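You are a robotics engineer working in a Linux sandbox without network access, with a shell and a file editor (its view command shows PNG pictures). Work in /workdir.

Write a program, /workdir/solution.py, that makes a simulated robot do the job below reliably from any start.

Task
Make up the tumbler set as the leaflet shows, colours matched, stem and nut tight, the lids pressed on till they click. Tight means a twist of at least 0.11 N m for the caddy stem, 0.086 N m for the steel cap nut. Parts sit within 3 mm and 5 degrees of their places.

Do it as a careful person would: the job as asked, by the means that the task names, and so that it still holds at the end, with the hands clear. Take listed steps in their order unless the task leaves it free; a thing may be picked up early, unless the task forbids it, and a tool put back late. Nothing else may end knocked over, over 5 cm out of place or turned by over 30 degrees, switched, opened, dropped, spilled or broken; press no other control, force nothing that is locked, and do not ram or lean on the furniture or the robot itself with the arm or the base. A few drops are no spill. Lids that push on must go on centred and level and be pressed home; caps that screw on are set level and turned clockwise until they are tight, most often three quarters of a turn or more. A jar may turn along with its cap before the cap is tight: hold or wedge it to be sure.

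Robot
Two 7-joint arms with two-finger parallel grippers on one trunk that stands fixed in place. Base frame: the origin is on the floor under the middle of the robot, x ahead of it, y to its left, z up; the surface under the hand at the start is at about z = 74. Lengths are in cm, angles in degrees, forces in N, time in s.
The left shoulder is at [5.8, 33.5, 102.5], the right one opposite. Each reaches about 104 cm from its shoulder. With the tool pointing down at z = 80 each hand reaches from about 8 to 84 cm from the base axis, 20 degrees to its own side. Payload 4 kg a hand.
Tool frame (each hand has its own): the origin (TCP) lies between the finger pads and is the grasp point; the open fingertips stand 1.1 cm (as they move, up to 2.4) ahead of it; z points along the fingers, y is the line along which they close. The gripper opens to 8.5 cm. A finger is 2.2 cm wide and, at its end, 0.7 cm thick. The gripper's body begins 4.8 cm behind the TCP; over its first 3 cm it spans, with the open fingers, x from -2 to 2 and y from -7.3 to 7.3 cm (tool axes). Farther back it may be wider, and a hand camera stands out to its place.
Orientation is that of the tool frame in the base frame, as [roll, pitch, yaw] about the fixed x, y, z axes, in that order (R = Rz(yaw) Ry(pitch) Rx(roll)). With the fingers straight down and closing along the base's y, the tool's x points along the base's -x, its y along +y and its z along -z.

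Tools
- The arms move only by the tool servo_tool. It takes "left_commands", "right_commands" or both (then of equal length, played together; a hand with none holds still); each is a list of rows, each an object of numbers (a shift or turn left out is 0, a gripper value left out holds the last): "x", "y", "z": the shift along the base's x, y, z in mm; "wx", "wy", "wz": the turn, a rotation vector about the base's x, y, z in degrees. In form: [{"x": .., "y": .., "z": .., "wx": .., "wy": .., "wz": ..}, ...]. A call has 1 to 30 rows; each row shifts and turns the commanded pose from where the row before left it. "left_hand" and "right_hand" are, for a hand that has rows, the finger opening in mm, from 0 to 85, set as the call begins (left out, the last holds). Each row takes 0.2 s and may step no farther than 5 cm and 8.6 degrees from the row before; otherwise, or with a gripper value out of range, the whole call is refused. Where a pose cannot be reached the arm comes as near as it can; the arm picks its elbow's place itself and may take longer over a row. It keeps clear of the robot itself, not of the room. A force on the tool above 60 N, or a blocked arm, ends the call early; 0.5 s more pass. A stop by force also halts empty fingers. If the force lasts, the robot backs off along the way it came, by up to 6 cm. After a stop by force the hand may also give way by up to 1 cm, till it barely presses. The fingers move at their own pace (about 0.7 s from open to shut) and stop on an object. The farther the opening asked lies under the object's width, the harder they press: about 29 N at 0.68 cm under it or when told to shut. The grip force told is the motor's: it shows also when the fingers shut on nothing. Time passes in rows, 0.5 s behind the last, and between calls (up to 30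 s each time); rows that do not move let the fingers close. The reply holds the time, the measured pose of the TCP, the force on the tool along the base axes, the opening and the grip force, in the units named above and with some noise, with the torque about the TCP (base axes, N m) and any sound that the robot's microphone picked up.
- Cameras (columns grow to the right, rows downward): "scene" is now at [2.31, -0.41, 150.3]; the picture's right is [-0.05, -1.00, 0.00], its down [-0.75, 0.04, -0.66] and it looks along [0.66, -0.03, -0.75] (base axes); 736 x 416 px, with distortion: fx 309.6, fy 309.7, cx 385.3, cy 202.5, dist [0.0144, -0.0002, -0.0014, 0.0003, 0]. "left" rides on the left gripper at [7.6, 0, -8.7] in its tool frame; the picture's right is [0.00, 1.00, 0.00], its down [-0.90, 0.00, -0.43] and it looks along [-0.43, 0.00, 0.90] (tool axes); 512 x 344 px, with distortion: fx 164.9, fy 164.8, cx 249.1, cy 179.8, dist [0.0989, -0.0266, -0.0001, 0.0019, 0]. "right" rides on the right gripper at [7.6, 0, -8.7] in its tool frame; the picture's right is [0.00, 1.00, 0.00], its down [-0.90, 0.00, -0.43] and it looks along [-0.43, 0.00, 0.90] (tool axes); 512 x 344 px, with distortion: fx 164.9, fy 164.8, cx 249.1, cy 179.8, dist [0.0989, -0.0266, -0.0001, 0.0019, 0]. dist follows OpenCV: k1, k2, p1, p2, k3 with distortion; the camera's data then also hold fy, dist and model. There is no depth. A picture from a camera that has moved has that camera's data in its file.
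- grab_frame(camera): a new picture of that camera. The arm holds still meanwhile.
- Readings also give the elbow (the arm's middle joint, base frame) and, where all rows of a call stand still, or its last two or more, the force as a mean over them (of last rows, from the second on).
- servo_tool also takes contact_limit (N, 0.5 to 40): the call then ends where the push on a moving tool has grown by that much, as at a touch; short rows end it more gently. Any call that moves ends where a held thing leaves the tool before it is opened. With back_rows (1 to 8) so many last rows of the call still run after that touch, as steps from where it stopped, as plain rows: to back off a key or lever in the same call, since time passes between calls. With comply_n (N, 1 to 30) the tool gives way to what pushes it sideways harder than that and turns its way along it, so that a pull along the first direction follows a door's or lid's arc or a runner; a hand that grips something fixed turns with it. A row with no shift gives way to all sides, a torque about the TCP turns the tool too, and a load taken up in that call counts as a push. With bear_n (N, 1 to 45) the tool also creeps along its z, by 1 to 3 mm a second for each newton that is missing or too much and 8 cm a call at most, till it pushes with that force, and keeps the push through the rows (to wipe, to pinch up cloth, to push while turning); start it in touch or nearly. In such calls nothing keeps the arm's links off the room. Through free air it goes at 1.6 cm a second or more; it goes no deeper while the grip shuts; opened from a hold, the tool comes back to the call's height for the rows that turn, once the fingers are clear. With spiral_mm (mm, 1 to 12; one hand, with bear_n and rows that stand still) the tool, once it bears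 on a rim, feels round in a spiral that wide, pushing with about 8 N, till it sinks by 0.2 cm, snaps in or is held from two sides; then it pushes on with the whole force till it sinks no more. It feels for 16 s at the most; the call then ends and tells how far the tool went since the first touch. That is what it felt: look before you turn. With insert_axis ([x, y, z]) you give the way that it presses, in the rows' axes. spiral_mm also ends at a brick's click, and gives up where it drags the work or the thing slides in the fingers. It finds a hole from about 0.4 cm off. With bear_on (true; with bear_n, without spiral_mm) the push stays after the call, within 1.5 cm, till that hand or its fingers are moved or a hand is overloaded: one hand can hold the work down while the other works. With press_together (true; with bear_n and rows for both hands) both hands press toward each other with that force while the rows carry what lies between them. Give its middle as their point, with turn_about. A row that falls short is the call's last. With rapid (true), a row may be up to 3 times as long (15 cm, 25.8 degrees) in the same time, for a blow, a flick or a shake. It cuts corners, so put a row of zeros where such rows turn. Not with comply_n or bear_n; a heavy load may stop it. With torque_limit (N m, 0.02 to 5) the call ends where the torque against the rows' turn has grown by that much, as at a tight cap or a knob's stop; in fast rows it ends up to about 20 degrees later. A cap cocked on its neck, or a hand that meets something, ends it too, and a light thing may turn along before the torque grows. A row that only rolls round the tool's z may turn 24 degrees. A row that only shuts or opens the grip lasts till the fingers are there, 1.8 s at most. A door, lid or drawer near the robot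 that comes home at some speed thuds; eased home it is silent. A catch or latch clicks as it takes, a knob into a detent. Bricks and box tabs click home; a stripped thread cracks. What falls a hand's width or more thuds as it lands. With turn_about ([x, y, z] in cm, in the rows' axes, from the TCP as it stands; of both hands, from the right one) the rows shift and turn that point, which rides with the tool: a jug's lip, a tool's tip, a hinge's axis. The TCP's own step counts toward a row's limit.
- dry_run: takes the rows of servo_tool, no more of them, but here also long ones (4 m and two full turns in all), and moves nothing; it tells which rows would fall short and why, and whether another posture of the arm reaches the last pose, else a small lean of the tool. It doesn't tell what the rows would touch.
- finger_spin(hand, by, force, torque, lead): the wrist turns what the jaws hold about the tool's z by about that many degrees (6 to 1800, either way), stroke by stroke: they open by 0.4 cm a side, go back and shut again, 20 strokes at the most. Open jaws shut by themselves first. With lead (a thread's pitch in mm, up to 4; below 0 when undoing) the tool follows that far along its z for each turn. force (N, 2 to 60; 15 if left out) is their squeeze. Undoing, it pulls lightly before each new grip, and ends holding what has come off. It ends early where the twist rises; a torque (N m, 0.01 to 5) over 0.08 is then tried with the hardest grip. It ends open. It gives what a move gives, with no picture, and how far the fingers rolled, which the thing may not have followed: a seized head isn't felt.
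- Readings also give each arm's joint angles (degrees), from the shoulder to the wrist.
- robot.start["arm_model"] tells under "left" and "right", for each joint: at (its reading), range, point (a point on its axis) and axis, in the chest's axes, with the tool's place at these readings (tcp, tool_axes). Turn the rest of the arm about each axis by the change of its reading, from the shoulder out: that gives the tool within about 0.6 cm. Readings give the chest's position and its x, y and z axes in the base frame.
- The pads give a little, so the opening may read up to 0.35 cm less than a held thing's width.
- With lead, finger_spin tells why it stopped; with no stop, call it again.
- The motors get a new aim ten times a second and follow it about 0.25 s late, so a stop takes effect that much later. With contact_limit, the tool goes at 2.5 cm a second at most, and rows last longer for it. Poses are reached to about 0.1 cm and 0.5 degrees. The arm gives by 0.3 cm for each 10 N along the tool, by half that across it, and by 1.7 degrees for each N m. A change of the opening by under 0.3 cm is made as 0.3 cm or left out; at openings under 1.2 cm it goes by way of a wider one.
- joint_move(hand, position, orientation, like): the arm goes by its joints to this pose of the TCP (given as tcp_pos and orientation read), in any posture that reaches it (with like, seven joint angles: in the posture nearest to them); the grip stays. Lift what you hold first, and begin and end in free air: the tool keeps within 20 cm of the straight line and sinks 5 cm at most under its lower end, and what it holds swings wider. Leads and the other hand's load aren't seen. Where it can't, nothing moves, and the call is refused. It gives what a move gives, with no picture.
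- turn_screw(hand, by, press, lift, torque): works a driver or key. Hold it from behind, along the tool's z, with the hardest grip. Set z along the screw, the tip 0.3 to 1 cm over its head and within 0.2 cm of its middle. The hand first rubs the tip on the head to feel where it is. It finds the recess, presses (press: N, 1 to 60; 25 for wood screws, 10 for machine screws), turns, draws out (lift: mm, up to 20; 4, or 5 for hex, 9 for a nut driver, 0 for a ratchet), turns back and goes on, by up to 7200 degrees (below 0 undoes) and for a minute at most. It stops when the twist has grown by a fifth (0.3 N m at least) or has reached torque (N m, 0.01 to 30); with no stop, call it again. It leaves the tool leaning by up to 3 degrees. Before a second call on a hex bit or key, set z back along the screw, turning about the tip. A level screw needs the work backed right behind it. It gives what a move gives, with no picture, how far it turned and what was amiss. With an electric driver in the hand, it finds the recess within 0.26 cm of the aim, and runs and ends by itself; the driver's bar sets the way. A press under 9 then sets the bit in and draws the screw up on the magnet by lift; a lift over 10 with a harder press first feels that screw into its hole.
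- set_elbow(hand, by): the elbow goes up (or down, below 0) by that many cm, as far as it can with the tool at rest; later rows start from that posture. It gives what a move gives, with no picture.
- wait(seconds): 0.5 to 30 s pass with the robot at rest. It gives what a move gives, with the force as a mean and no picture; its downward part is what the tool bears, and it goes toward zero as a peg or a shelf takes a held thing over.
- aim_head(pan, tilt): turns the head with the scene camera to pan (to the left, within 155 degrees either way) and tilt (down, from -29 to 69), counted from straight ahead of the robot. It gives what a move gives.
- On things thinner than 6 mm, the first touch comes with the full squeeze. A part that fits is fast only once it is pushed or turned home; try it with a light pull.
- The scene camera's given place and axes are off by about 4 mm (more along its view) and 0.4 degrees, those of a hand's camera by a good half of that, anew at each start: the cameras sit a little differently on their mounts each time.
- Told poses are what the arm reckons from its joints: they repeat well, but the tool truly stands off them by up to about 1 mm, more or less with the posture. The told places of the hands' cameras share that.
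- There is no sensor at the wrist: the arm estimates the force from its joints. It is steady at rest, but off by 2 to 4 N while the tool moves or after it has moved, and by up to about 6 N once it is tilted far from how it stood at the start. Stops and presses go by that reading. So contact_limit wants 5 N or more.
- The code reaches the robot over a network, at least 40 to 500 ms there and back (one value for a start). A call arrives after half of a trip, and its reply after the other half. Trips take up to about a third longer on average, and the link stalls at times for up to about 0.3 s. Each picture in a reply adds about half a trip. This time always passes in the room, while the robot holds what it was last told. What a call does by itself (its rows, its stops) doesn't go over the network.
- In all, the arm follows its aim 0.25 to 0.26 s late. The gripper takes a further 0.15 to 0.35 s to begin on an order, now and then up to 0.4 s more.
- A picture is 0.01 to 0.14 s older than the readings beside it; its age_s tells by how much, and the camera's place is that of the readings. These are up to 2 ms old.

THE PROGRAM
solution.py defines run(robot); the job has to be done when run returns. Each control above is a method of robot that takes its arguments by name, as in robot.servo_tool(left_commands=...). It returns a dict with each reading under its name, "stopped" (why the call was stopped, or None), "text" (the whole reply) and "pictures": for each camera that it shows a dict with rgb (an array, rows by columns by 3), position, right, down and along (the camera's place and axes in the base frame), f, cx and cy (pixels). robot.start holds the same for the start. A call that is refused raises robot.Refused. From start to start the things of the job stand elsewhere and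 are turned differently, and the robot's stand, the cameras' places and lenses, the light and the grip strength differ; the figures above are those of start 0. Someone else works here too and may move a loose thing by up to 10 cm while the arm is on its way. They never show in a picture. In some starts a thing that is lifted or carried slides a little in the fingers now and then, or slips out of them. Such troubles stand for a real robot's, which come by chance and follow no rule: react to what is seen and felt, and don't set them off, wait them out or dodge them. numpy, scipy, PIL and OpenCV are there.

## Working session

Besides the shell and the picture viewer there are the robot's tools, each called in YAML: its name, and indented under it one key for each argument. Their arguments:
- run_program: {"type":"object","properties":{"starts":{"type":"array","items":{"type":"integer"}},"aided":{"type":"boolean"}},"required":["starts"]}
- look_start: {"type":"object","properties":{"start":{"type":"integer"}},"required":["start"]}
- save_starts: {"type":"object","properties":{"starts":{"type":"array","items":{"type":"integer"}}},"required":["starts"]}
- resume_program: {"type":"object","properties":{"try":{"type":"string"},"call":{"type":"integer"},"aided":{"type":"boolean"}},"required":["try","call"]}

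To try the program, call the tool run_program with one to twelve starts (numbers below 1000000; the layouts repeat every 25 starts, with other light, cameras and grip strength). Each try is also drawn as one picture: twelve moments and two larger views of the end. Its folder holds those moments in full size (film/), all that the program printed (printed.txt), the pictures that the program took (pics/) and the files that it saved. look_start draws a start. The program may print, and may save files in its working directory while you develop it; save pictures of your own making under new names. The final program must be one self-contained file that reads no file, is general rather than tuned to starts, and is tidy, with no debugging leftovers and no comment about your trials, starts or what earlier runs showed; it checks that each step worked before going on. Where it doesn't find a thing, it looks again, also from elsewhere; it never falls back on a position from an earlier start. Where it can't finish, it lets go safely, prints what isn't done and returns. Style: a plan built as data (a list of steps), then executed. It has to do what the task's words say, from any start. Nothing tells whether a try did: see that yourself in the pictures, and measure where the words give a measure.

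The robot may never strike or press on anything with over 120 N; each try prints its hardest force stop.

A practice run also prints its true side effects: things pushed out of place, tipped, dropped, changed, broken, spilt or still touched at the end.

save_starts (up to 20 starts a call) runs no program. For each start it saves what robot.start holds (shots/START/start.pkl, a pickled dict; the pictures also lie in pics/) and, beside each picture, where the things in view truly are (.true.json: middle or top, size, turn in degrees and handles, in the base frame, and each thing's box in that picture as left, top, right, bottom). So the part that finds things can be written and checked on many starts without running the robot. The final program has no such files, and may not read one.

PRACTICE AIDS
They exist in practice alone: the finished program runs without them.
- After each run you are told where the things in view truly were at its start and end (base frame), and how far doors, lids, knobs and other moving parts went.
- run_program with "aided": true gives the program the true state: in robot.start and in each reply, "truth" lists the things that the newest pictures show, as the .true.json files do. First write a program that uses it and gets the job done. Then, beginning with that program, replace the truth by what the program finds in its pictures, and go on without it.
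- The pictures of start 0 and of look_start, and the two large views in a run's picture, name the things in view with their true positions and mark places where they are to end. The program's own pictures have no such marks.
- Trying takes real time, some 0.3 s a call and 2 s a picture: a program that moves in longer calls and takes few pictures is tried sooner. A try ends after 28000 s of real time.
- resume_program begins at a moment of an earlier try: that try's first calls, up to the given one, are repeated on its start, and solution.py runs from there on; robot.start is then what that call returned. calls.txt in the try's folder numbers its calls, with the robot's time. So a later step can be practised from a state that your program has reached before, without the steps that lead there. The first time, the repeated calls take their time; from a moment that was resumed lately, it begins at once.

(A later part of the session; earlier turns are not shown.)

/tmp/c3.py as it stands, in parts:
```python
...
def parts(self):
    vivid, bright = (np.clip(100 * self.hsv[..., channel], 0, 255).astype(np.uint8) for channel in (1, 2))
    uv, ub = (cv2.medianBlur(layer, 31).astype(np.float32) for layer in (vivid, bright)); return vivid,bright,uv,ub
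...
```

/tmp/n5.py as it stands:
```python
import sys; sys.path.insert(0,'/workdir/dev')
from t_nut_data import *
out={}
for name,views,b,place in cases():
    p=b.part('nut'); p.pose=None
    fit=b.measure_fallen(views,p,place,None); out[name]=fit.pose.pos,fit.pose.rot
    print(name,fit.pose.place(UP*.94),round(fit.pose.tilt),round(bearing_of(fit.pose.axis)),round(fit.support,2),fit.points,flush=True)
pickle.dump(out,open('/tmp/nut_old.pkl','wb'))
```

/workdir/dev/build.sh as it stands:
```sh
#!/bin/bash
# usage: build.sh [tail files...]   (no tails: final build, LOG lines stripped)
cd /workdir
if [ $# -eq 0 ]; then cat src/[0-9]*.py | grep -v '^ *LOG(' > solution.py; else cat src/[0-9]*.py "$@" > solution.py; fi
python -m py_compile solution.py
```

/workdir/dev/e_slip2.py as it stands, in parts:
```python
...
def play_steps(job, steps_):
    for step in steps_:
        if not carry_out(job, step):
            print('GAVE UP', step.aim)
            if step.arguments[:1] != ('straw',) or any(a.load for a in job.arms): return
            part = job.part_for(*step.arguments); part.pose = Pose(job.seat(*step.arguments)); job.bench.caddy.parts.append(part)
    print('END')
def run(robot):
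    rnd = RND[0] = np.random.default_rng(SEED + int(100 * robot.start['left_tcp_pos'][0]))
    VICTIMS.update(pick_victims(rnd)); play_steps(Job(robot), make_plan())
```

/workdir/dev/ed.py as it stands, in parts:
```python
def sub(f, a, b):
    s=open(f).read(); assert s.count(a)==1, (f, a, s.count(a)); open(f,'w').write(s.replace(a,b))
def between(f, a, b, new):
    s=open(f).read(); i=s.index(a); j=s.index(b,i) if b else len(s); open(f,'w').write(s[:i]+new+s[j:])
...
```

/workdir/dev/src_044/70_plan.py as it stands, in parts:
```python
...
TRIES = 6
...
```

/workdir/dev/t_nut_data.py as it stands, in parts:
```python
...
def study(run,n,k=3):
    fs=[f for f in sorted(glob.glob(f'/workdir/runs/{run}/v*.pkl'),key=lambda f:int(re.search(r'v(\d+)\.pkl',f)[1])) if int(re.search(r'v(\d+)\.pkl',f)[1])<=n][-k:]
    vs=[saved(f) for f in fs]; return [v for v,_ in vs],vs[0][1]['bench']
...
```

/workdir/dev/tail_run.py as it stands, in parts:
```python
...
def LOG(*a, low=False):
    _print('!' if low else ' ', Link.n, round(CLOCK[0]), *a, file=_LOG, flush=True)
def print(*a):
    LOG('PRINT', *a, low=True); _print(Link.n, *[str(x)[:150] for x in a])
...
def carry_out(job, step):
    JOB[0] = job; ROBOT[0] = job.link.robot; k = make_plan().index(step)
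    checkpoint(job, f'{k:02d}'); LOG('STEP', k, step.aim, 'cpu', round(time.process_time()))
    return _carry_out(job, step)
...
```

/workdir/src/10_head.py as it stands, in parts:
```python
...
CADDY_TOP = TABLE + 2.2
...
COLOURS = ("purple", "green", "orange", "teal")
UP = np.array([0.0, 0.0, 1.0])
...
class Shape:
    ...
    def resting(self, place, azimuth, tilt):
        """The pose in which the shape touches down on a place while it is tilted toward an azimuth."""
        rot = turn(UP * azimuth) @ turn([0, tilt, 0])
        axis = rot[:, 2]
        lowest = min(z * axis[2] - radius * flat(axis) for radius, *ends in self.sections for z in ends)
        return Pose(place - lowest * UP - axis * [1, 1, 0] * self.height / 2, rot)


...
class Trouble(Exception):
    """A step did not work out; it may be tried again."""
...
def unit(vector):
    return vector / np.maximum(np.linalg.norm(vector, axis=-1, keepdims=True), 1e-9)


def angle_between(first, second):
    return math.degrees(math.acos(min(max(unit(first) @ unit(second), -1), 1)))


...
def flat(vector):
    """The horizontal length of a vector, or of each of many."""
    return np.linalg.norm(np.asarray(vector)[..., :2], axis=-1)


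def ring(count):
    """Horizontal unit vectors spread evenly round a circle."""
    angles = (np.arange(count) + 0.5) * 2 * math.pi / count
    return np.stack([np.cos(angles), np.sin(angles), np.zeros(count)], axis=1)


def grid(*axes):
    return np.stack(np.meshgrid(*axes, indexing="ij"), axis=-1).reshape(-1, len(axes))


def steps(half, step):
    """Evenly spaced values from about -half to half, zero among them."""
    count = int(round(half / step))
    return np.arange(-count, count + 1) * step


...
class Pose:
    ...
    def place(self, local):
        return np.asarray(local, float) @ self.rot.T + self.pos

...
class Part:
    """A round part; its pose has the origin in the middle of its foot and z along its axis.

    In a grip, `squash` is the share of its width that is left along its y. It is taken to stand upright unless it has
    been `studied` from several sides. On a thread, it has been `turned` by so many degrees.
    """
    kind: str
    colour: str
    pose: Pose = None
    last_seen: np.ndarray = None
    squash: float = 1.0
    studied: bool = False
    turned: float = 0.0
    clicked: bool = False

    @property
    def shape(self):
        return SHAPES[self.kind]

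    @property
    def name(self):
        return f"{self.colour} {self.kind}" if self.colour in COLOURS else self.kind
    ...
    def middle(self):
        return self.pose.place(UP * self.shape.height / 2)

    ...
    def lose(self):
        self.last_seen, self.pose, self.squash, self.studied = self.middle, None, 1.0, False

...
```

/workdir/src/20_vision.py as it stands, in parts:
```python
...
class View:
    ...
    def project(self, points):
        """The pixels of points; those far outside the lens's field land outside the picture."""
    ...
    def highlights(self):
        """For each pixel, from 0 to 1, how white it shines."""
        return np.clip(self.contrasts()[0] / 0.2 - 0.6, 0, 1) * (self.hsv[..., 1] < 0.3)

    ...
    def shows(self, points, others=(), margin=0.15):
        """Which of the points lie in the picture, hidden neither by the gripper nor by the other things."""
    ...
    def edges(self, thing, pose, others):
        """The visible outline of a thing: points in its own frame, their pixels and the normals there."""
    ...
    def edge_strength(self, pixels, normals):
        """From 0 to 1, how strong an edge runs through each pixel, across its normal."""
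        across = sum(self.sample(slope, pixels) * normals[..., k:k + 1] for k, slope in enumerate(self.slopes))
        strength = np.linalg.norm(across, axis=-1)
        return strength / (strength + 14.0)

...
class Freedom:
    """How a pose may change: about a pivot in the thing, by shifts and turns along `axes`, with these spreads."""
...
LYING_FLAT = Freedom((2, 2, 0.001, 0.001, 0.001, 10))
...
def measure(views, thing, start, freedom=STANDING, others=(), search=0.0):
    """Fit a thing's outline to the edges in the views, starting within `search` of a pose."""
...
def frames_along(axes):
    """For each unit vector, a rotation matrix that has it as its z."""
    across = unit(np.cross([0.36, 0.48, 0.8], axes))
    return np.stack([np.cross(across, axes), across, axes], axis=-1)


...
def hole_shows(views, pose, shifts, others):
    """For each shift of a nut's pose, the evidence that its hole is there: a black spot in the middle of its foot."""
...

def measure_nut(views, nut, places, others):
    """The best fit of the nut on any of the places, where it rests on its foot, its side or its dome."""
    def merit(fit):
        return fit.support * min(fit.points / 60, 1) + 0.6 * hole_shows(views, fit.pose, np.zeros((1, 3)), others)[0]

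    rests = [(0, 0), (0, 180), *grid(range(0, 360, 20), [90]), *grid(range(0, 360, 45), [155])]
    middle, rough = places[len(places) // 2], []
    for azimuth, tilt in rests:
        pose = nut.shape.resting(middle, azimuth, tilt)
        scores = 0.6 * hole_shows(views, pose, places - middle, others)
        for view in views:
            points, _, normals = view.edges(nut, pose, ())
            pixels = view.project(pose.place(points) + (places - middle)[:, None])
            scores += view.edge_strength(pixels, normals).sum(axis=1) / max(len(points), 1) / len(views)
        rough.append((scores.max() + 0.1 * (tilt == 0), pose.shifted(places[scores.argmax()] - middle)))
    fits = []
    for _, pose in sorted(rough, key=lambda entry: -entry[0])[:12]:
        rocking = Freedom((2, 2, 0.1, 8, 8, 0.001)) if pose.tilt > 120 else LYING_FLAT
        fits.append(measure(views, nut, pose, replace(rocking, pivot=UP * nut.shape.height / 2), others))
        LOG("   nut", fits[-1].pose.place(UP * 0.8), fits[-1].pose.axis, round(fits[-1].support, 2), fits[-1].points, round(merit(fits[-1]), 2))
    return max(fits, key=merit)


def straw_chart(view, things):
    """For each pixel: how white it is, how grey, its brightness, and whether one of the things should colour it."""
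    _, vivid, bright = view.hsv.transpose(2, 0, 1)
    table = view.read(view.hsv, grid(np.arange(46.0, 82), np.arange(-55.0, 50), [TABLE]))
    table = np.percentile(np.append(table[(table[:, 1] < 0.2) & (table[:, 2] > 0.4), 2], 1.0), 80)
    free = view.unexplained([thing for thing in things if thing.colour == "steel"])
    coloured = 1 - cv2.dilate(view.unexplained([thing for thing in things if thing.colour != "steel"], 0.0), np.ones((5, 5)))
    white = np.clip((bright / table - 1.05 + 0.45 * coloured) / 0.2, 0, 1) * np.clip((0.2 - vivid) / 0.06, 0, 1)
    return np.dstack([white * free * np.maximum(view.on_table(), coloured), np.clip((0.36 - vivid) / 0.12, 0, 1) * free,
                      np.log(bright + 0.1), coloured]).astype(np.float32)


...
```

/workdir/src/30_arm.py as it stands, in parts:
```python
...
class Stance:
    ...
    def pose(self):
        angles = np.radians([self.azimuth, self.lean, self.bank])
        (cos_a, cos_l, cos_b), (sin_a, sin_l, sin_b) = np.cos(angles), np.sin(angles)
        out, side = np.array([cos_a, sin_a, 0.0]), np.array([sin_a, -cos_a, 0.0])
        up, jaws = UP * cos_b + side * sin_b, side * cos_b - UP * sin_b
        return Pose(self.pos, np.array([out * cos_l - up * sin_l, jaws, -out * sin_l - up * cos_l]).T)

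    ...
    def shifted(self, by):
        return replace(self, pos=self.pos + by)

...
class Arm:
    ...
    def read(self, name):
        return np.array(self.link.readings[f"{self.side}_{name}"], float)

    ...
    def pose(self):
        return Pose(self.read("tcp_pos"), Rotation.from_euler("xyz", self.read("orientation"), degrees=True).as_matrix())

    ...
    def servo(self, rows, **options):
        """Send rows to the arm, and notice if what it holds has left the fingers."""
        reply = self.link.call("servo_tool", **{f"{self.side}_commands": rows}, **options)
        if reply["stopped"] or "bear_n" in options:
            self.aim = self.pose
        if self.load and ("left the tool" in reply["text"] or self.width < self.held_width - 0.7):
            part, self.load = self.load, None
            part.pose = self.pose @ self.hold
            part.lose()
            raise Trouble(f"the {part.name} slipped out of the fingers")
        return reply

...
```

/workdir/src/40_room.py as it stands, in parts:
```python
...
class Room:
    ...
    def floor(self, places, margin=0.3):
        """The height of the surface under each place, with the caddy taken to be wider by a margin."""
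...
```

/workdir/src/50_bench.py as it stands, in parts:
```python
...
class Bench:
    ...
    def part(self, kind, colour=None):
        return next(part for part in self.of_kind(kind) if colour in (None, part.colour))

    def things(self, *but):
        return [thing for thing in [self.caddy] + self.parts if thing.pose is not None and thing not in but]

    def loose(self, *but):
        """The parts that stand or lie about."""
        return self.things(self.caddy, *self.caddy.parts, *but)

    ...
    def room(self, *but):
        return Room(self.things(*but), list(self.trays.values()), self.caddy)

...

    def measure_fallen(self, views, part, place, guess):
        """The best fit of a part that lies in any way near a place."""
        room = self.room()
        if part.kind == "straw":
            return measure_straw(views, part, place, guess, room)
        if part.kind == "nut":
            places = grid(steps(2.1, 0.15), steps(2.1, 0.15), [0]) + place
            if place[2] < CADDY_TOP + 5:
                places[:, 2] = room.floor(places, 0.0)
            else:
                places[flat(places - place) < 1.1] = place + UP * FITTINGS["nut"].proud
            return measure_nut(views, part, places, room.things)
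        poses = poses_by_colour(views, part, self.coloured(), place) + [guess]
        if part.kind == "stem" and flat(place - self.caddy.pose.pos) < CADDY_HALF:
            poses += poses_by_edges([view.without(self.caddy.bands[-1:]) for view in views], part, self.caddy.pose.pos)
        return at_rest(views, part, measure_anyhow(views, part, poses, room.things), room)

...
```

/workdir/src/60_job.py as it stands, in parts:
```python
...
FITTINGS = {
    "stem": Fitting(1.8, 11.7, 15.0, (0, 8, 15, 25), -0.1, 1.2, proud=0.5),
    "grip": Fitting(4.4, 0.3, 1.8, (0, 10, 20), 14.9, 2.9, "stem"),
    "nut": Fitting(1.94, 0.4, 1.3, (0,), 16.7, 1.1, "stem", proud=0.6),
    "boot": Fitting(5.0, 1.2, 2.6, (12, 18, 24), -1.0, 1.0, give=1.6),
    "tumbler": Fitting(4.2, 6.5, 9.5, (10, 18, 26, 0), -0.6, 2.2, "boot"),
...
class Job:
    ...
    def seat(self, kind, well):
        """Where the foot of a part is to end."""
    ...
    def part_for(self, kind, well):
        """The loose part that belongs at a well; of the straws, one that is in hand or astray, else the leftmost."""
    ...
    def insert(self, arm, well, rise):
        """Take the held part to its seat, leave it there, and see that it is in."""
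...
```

View /tmp/n1.png

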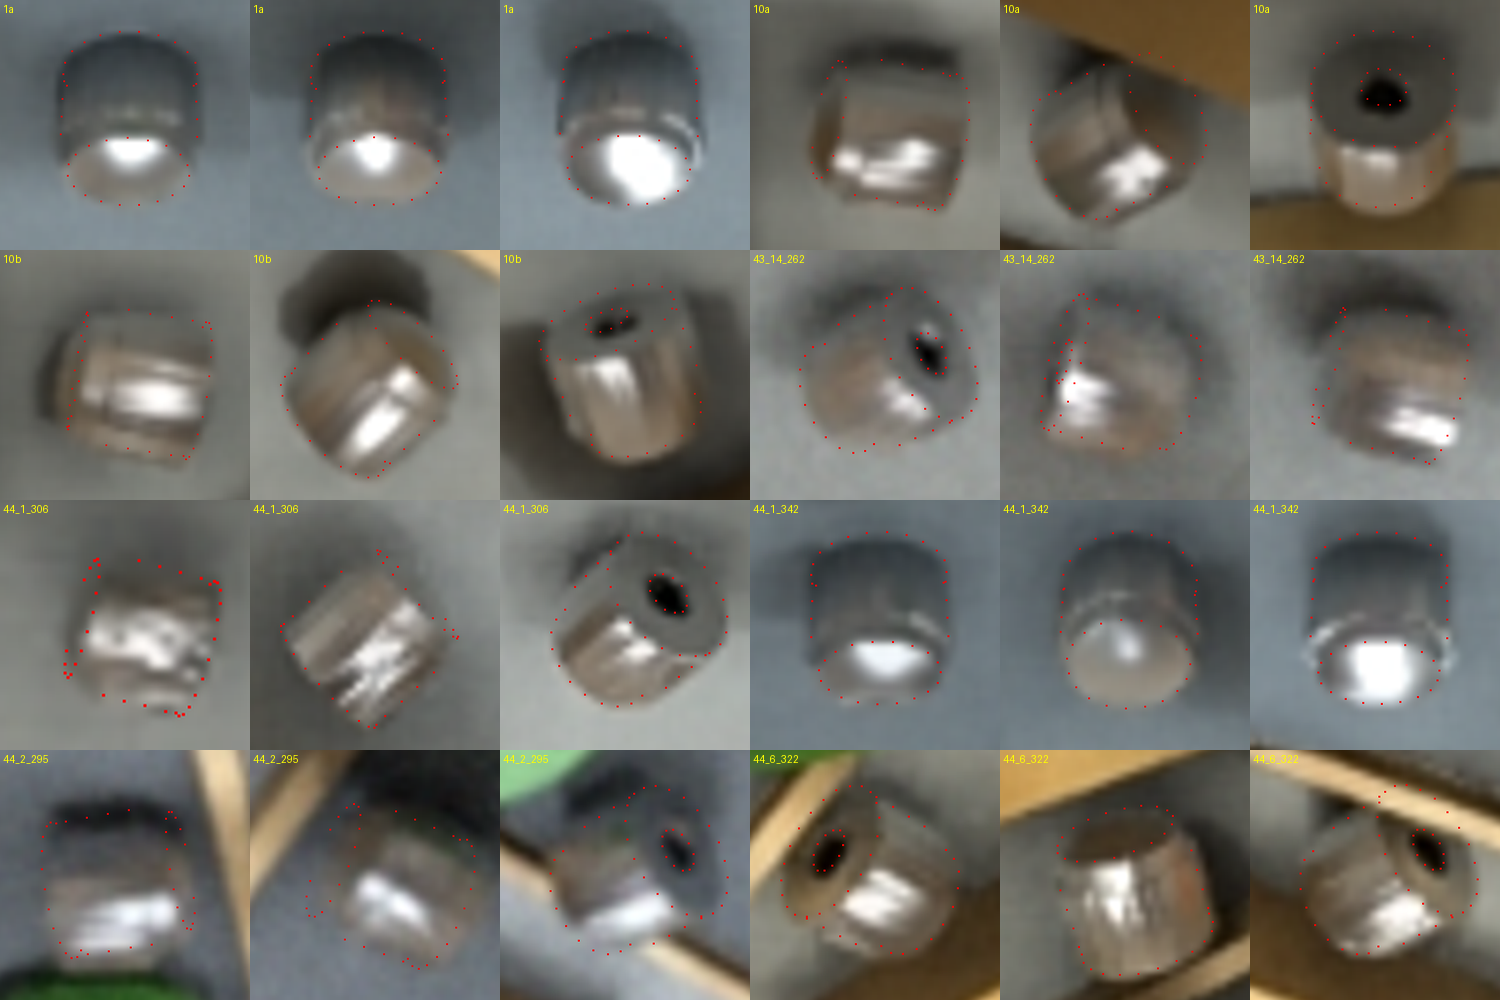

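```bash
cd /workdir; export OMP_NUM_THREADS=1; cat > /tmp/n7.py <<'E'
import sys; sys.path.insert(0,'/workdir/dev')
from t_nut_data import *
def glint(views,pose,others):
    pts=pose.place(np.concatenate([ring(8)*r+UP*z for r,z in ((0.9,0.3),(0.9,0.9),(0.5,1.7))])); out=[]
    for v in views:
        mid=pose.place(UP*.9); inner=mid+0.75*(pts-mid)
        sh=v.shows(inner,others)
        out.append(v.read(v.highlights().astype(np.float32),inner)[sh].max() if sh.mean()>0.5 else np.nan)
    return np.array(out)
for r in sorted(glob.glob('/workdir/runs/04[34]_start*')):
    for l in open(r+'/log.txt'):
        m=re.match(r'! (\d+) \d+ study nut \[(.*?)\] \[(.*?)\] \[(.*?)\] (\S+) (\d+) (\d+)',l)
        if m and float(m[5])>0.44:
            views,b=study(r.split('/')[-1],int(m[1]),int(m[7])); mid,ax=(np.array(m[k].split(),float) for k in (3,4)); ax=unit(ax)
            p=b.part('nut'); p.pose=None; pose=Pose(mid-.94*ax,frames_along(ax))
            print(r[-11:],m[1],mid,ax.round(1),m[5],m[6],glint(views,pose,b.things()))
E
python /tmp/n7.py
```

```text
043_start12 375 [ 75.55 -18.15  75.6 ] [ 0.4  0.  -0.9] 0.73 26 [nan nan nan]
043_start12 390 [ 75.51 -23.13  75.53] [-0.2  1.  -0. ] 1.0 5 [nan nan nan]
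043_start12 417 [66.94 -1.84 74.94] [ 0. -0.  1.] 0.45 62 [nan  0.  0.]
043_start12 476 [57.73 -1.14 77.13] [-0.6 -0.8  0. ] 0.58 43 [nan nan nan]
043_start12 537 [57.89 -0.85 77.13] [ 0.7 -0.7  0. ] 0.57 49 [nan nan nan]
043_start12 561 [66.9  -1.75 74.99] [ 0.4  0.  -0.9] 0.45 62 [nan  0.  0.]
043_start14 262 [ 71.38 -19.35  74.93] [ 0.9 -0.3 -0. ] 0.57 145 [0.7  1.   0.99]
043_start14 299 [ 53.94 -48.41  75.54] [-0. -0.  1.] 0.79 121 [1. 1. 1.]
043_start20 333 [ 73.97 -22.08  75.54] [ 0. -0.  1.] 0.64 14 [nan nan nan]
043_start20 432 [ 74.28 -19.87  75.53] [-0.1 -1.   0. ] 0.57 165 [0. 0. 0.]
043_start20 449 [ 74.12 -19.87  75.53] [-0.1 -1.   0. ] 0.6 165 [0. 0. 0.]
043_start21 270 [ 65.04 -16.87  75.54] [-0. -0.  1.] 0.74 121 [1. 1. 1.]
043_start22 315 [ 74.32 -25.5   75.53] [-0.3  1.   0. ] 0.72 64 [nan nan nan]
043_start22 327 [ 74.32 -23.25  75.53] [ 0. -1. -0.] 0.7 132 [0. 0. 0.]
043_start22 364 [ 73.94 -23.27  75.53] [ 0. -1.  0.] 0.61 119 [0. 0. 0.]
/044_start0 259 [ 68.36 -20.52  75.54] [-0. -0.  1.] 0.75 121 [1. 1. 1.]
/044_start1 269 [ 68.09 -22.41  75.54] [-0.  0.  1.] 0.82 119 [1. 1. 1.]
/044_start1 306 [71.59  0.02 74.93] [-0.5 -0.8 -0. ] 0.76 128 [1. 1. 1.]
/044_start1 342 [ 59.17 -17.15  75.54] [0. 0. 1.] 0.89 122 [1. 1. 1.]
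/044_start2 295 [ 54.4  -18.85  75.53] [-0.  1.  0.] 0.55 130 [1. 1. 1.]
/044_start2 333 [ 51.66 -20.27  75.54] [0. 0. 1.] 0.69 123 [1. 1. 1.]
/044_start3 326 [ 52.21 -25.29  75.69] [ 0.5  0.1 -0.9] 0.61 66 [nan nan nan]
/044_start3 346 [ 56.56 -17.49  75.53] [-0.8 -0.6 -0. ] 0.55 53 [nan nan nan]
/044_start3 399 [ 56.54 -17.41  75.53] [-0.8 -0.6 -0. ] 0.53 51 [nan nan nan]
/044_start3 448 [ 52.11 -25.22  75.66] [ 0.5  0.  -0.9] 0.52 63 [nan nan nan]
/044_start3 460 [ 56.6  -17.47  75.53] [-0.8 -0.6  0. ] 0.54 59 [nan nan nan]
/044_start4 271 [ 69.2  -16.71  75.54] [0. 0. 1.] 0.55 119 [1. 1. 1.]
/044_start4 301 [ 69.16 -16.81  75.54] [ 0. -0.  1.] 0.55 119 [1. 1. 1.]
/044_start4 329 [ 68.92 -16.88  75.53] [-1.  -0.2  0. ] 0.54 148 [0.98 1.   1.  ]
/044_start4 341 [ 75.57 -15.52  75.53] [-0.1 -1.   0. ] 0.55 165 [0. 0. 0.]
/044_start5 266 [ 59.03 -18.02  75.54] [-0.  0.  1.] 0.72 112 [1. 1. 1.]
/044_start6 322 [ 59.74 -14.68  74.93] [ 0.2  1.  -0. ] 0.73 146 [1. 1. 1.]
/044_start6 359 [50.58  9.84 74.94] [-0.  0.  1.] 0.83 122 [1. 1. 1.]
/044_start7 254 [ 70.53 -30.47  75.54] [-0. -0.  1.] 0.7 120 [1. 1. 1.]
/044_start7 285 [66.02  0.09 74.94] [-0.  0.  1.] 0.79 123 [1. 1. 1.]
```

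```bash
cd /workdir; export OMP_NUM_THREADS=1; cat dev/ed.py; cat > /tmp/ed5.py <<'E'
exec(open('/workdir/dev/ed.py').read())
between(V,'def measure_nut(','def straw_chart(','''def glint(views, middles, others):
    """For each place of the nut's middle, the share of the views in which something shines white on it."""
    points = middles[:, None] + np.concatenate([0.68 * ring(8) - 0.4 * UP, 0.68 * ring(8), 0.38 * ring(8) + 0.6 * UP])
    return np.mean([view.read(view.highlights(), points).max(axis=1) * view.shows(middles + UP, others) for view in views],
                   axis=0)


def measure_nut(views, nut, places, others):
    """The best fit of the nut on any of the places, where it rests on its foot, its side or its dome.

    Its support counts the glint too, and is less in a pose that has proved wrong before.
    """
    def merit(fit):
        return fit.support * min(fit.points / 60, 1) + 0.6 * hole_shows(views, fit.pose, np.zeros((1, 3)), others)[0]

    rests = [(0, 0), (0, 180), *grid(range(0, 360, 20), [90]), *grid(range(0, 360, 45), [155])]
    pivot, rough, fits = UP * nut.shape.height / 2, [], []
    shine = glint(views, places + pivot, others)
    places = places[shine > shine.max() - 0.5]
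    for azimuth, tilt in rests:
        pose = nut.shape.resting(places[0], azimuth, tilt)
        scores = 0.6 * hole_shows(views, pose, places - places[0], others)
        for view in views:
            points, _, normals = view.edges(nut, pose, ())
            pixels = view.project(pose.place(points) + (places - places[0])[:, None])
            scores += view.edge_strength(pixels, normals).sum(axis=1) / max(len(points), 1) / len(views)
        rough.append((scores.max() + 0.1 * (tilt == 0), pose.shifted(places[scores.argmax()] - places[0])))
    for _, pose in sorted(rough, key=lambda entry: -entry[0])[:12]:
        rocking = Freedom((2, 2, 0.1, 8, 8, 0.001)) if pose.tilt > 120 else LYING_FLAT
        fit = measure(views, nut, pose, replace(rocking, pivot=pivot), others)
        doubts = sum(flat(wrong.pos - pose.pos) < 1 and angle_between(wrong.axis, pose.axis) < 25 for wrong in nut.misread)
        shine = glint(views, fit.pose.place([pivot]), others)[0]
        fits.append(replace(fit, support=fit.support + 0.3 * shine - 0.2 - 0.1 * doubts))
        LOG("   nut", fits[-1].pose.place(UP * 0.8), fits[-1].pose.axis, round(fits[-1].support, 2), fits[-1].points, round(merit(fits[-1]), 2))
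    return max(fits, key=merit)


''')
sub(H,'''    been `studied` from several sides. On a thread, it has been `turned` by so many degrees.''','''    been `studied` from several sides; the jaws missed it at the `misread` poses. On a thread, it has been `turned` by so
    many degrees.''')
sub(H,'''    studied: bool = False
''','''    studied: bool = False
    misread: tuple = ()
''')
sub(J,'''            part.lose()
            raise Trouble(f"the jaws missed''','''            part.misread += (part.pose,)
            part.lose()
            raise Trouble(f"the jaws missed''')
sub(B,'''            places = grid(steps(2.1, 0.15), steps(2.1, 0.15), [0]) + place
            if place[2] < CADDY_TOP + 5:
                places[:, 2] = room.floor(places, 0.0)
            else:
                places[flat(places - place) < 1.1] = place + UP * FITTINGS["nut"].proud
            return measure_nut(views, part, places, room.things)
''','''            return measure_nut(views, part, self.nut_places(place), room.things)
''')
sub(B,'''    def measure_fallen(''','''    def nut_places(self, near):
        """Where the nut may rest near a place: on the table or a flat part, or high up on the grip or its thread."""
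        if near[2] > CADDY_TOP + 5:
            places = grid(steps(2.1, 0.15), steps(2.1, 0.15), [0]) + near
            places[flat(places - near) < 1.1] = near + UP * FITTINGS["nut"].proud
            return places
        places = grid(steps(3.6, 0.15), steps(3.6, 0.15), [0]) + near
        places[:, 2] = self.room().floor(places, 0.0)
        for other in self.loose():
            if other.kind in ("lid", "grip"):
                places[flat(places - other.middle) < other.shape.radius, 2] = other.middle[2] + other.shape.height / 2
        return places

    def measure_fallen(''')
E
python /tmp/ed5.py; sed -i 's/nut_old/nut_new/' /tmp/n5.py; time python /tmp/n5.py
```

```text
def sub(f, a, b):
    s=open(f).read(); assert s.count(a)==1, (f, a, s.count(a)); open(f,'w').write(s.replace(a,b))
def between(f, a, b, new):
    s=open(f).read(); i=s.index(a); j=s.index(b,i) if b else len(s); open(f,'w').write(s[:i]+new+s[j:])
H,V,A,R,B,J,P=['/workdir/src/'+n+'.py' for n in ('10_head','20_vision','30_arm','40_room','50_bench','60_job','70_plan')]
1a [ 63.02 -19.1   75.54] 0 171 0.89 122
1b [ 63.   -19.13  75.54] 0 -170 0.81 120
2a [62.56 -8.9  76.15] 179 -97 0.71 114
2b [62.55 -8.83 76.19] 177 125 0.83 116
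3a [53.44 -5.36 76.21] 151 122 0.77 116
3b [53.47 -5.41 76.18] 154 123 0.81 116
5a [60.23  7.83 74.94] 0 -57 0.92 95
5b [60.25  7.8  74.94] 0 88 0.83 108
6a [ 53.81 -34.22  75.54] 0 165 0.93 122
6b [ 53.83 -34.25  75.54] 0 179 0.88 121
7a [ 54.18 -22.77  74.93] 90 -139 0.33 116
7b [ 55.44 -21.8   74.93] 90 89 0.33 148
8a [56.9  15.29 75.54] 0 21 0.96 87
8b [56.88 15.3  75.54] 0 171 0.87 111
10a [57.95  9.78 74.93] 90 -109 0.75 121
10b [57.96  9.8  74.93] 90 -101 0.61 136
13a [58.55 12.99 74.94] 0 85 0.86 121
13b [58.36 13.58 74.94] 0 -45 0.62 120
14a [ 61.75 -14.61  76.13] 90 -99 0.8 64
14b [ 61.77 -14.63  76.13] 90 -100 0.84 67
39_21_301 [61.   -4.84 74.95] 153 -104 0.68 155
39_21_358 [60.97 -4.84 74.98] 151 -108 0.66 154
44_4_271 [ 69.2  -16.71  75.54] 0 10 0.65 119
44_4_329 [ 69.07 -16.84  75.54] 0 -33 0.61 119
44_3_326 [ 53.44 -25.35  77.24] 0 16 0.91 85
43_14_262 [ 71.38 -19.35  74.93] 90 -19 0.67 145
43_14_299 [ 53.94 -48.41  75.54] 0 -123 0.89 121
43_21_270 [ 65.04 -16.87  75.54] 0 -125 0.84 121
43_22_327 [ 74.17 -21.37  74.93] 90 92 0.5 161
44_0_259 [ 68.36 -20.52  75.54] 0 -125 0.85 121
44_1_306 [71.59  0.02 74.93] 90 -122 0.86 128
44_1_342 [ 59.17 -17.15  75.54] 0 47 0.99 122
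44_2_295 [ 54.4  -18.85  75.53] 90 91 0.65 130
44_2_333 [ 51.66 -20.27  75.54] 0 55 0.79 123
44_5_266 [ 59.03 -18.02  75.54] 0 161 0.82 112
44_6_322 [ 59.74 -14.68  74.93] 90 76 0.83 146
44_7_254 [ 70.53 -30.47  75.54] 0 -171 0.8 120
real	0m39.247s
user	0m39.254s
sys	0m0.172s
```

```bash
cd /workdir; cat dev/e_slip2.py; cat /tmp/t4.py; cat dev/st.sh
```

```text
# dev only: lets chosen parts go once, at a random point of their real way; goes on after a failed straw
RND = [None]; VICTIMS = set(); DONE = set()
_sweep = Arm.sweep
def _dropping_sweep(arm, corners):
    part = arm.load
    if part is None or part.name not in VICTIMS or id(part) in DONE or len(corners[0].line_to(corners[-1], 2.5)) < 3: return _sweep(arm, corners)
    DONE.add(id(part))
    stances = [s for a, b in zip(corners, corners[1:]) for s in a.line_to(b, 2.5)]
    k = int(RND[0].integers(0, len(stances)))
    if k: _sweep(arm, [corners[0]] + stances[:k])
    arm.play(stances[k:k + 2], **{arm.side + '_hand': min(85.0, 10 * FITTINGS[part.kind].diameter + 8)})
    part.pose = arm.pose @ arm.hold; arm.load = None
    LOG('DROP', part.name, part.middle, f'{k}/{len(stances)}', low=True)
    part.lose(); arm.stay(4)
    raise Trouble(f'the {part.name} slipped out (on purpose)')
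Arm.sweep = _dropping_sweep
def play_steps(job, steps_):
    for step in steps_:
        if not carry_out(job, step):
            print('GAVE UP', step.aim)
            if step.arguments[:1] != ('straw',) or any(a.load for a in job.arms): return
            part = job.part_for(*step.arguments); part.pose = Pose(job.seat(*step.arguments)); job.bench.caddy.parts.append(part)
    print('END')
def run(robot):
    rnd = RND[0] = np.random.default_rng(SEED + int(100 * robot.start['left_tcp_pos'][0]))
    VICTIMS.update(pick_victims(rnd)); play_steps(Job(robot), make_plan())
SEED = 11; TRIES = 4
def pick_victims(rnd): return {'nut', 'straw', COLOURS[rnd.integers(4)] + ' lid'}
#!/bin/bash
# straw part of a log, compact
bash /workdir/dev/br2.sh $1 150 2000 | awk '/DROP straw|straw slipped/{f=1} f' | grep -vE 'truth \[[-0-9., ]*83\.[0-9]\]|truth \[7[0-9.]*, [-0-9.]*, 81.7|on purpose|servo|fitted' | sed -E 's/study straw \[[^]]*\]/S/; s/ straw//g; s/([0-9]\.[0-9])[0-9]\b(.*\])/\1\2/g; s/ (far|near) (left|right) in://' | awk '/ lower /{l=l" "$3; next} l{print "   lower" l; l=""} /^[0-9]+ S /{s=$0; next} /truth/{if(s){print s; s=""}; t=$0; sub(/^[0-9]+ truth/,"",t); if(!(t in seen)){seen[t]=1; print "     T" t}; next} {if(s){print s; s=""}; print}' | cut -c1-110
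```

```bash
cd /workdir; python - <<'E'
exec(open('dev/ed.py').read())
between('dev/e_slip2.py','def play_steps','def run(','''def play_steps(job, steps_):
    skipped = set()
    for step in steps_:
        kind, well = (step.arguments + (None, None))[:2] if step.action is not Job.press_lid else ('lid', step.arguments[0])
        if well in skipped or (kind, well) in skipped: continue
        if not carry_out(job, step):
            print('GAVE UP', step.aim)
            if kind not in ('nut', 'straw', 'lid', 'tumbler', 'boot') or any(a.load for a in job.arms) or job.bench.caddy.missed: return
            part = job.part_for(kind, well)
            if kind == 'straw': part.pose = Pose(job.seat(kind, well)); job.bench.caddy.parts.append(part)
            else: skipped.add(well if well is not None else (kind, well)); part.last_seen = None
    print('END')
''')
E
cat > /tmp/t4.py <<'E'
SEED = 12; TRIES = 5
def pick_victims(rnd): return {'nut', 'straw', COLOURS[rnd.integers(4)] + ' tumbler'}
E
cp -r src dev/src_045; bash dev/build.sh dev/tail_run.py dev/e_slip2.py /tmp/t4.py
```

```text
(no output)
```

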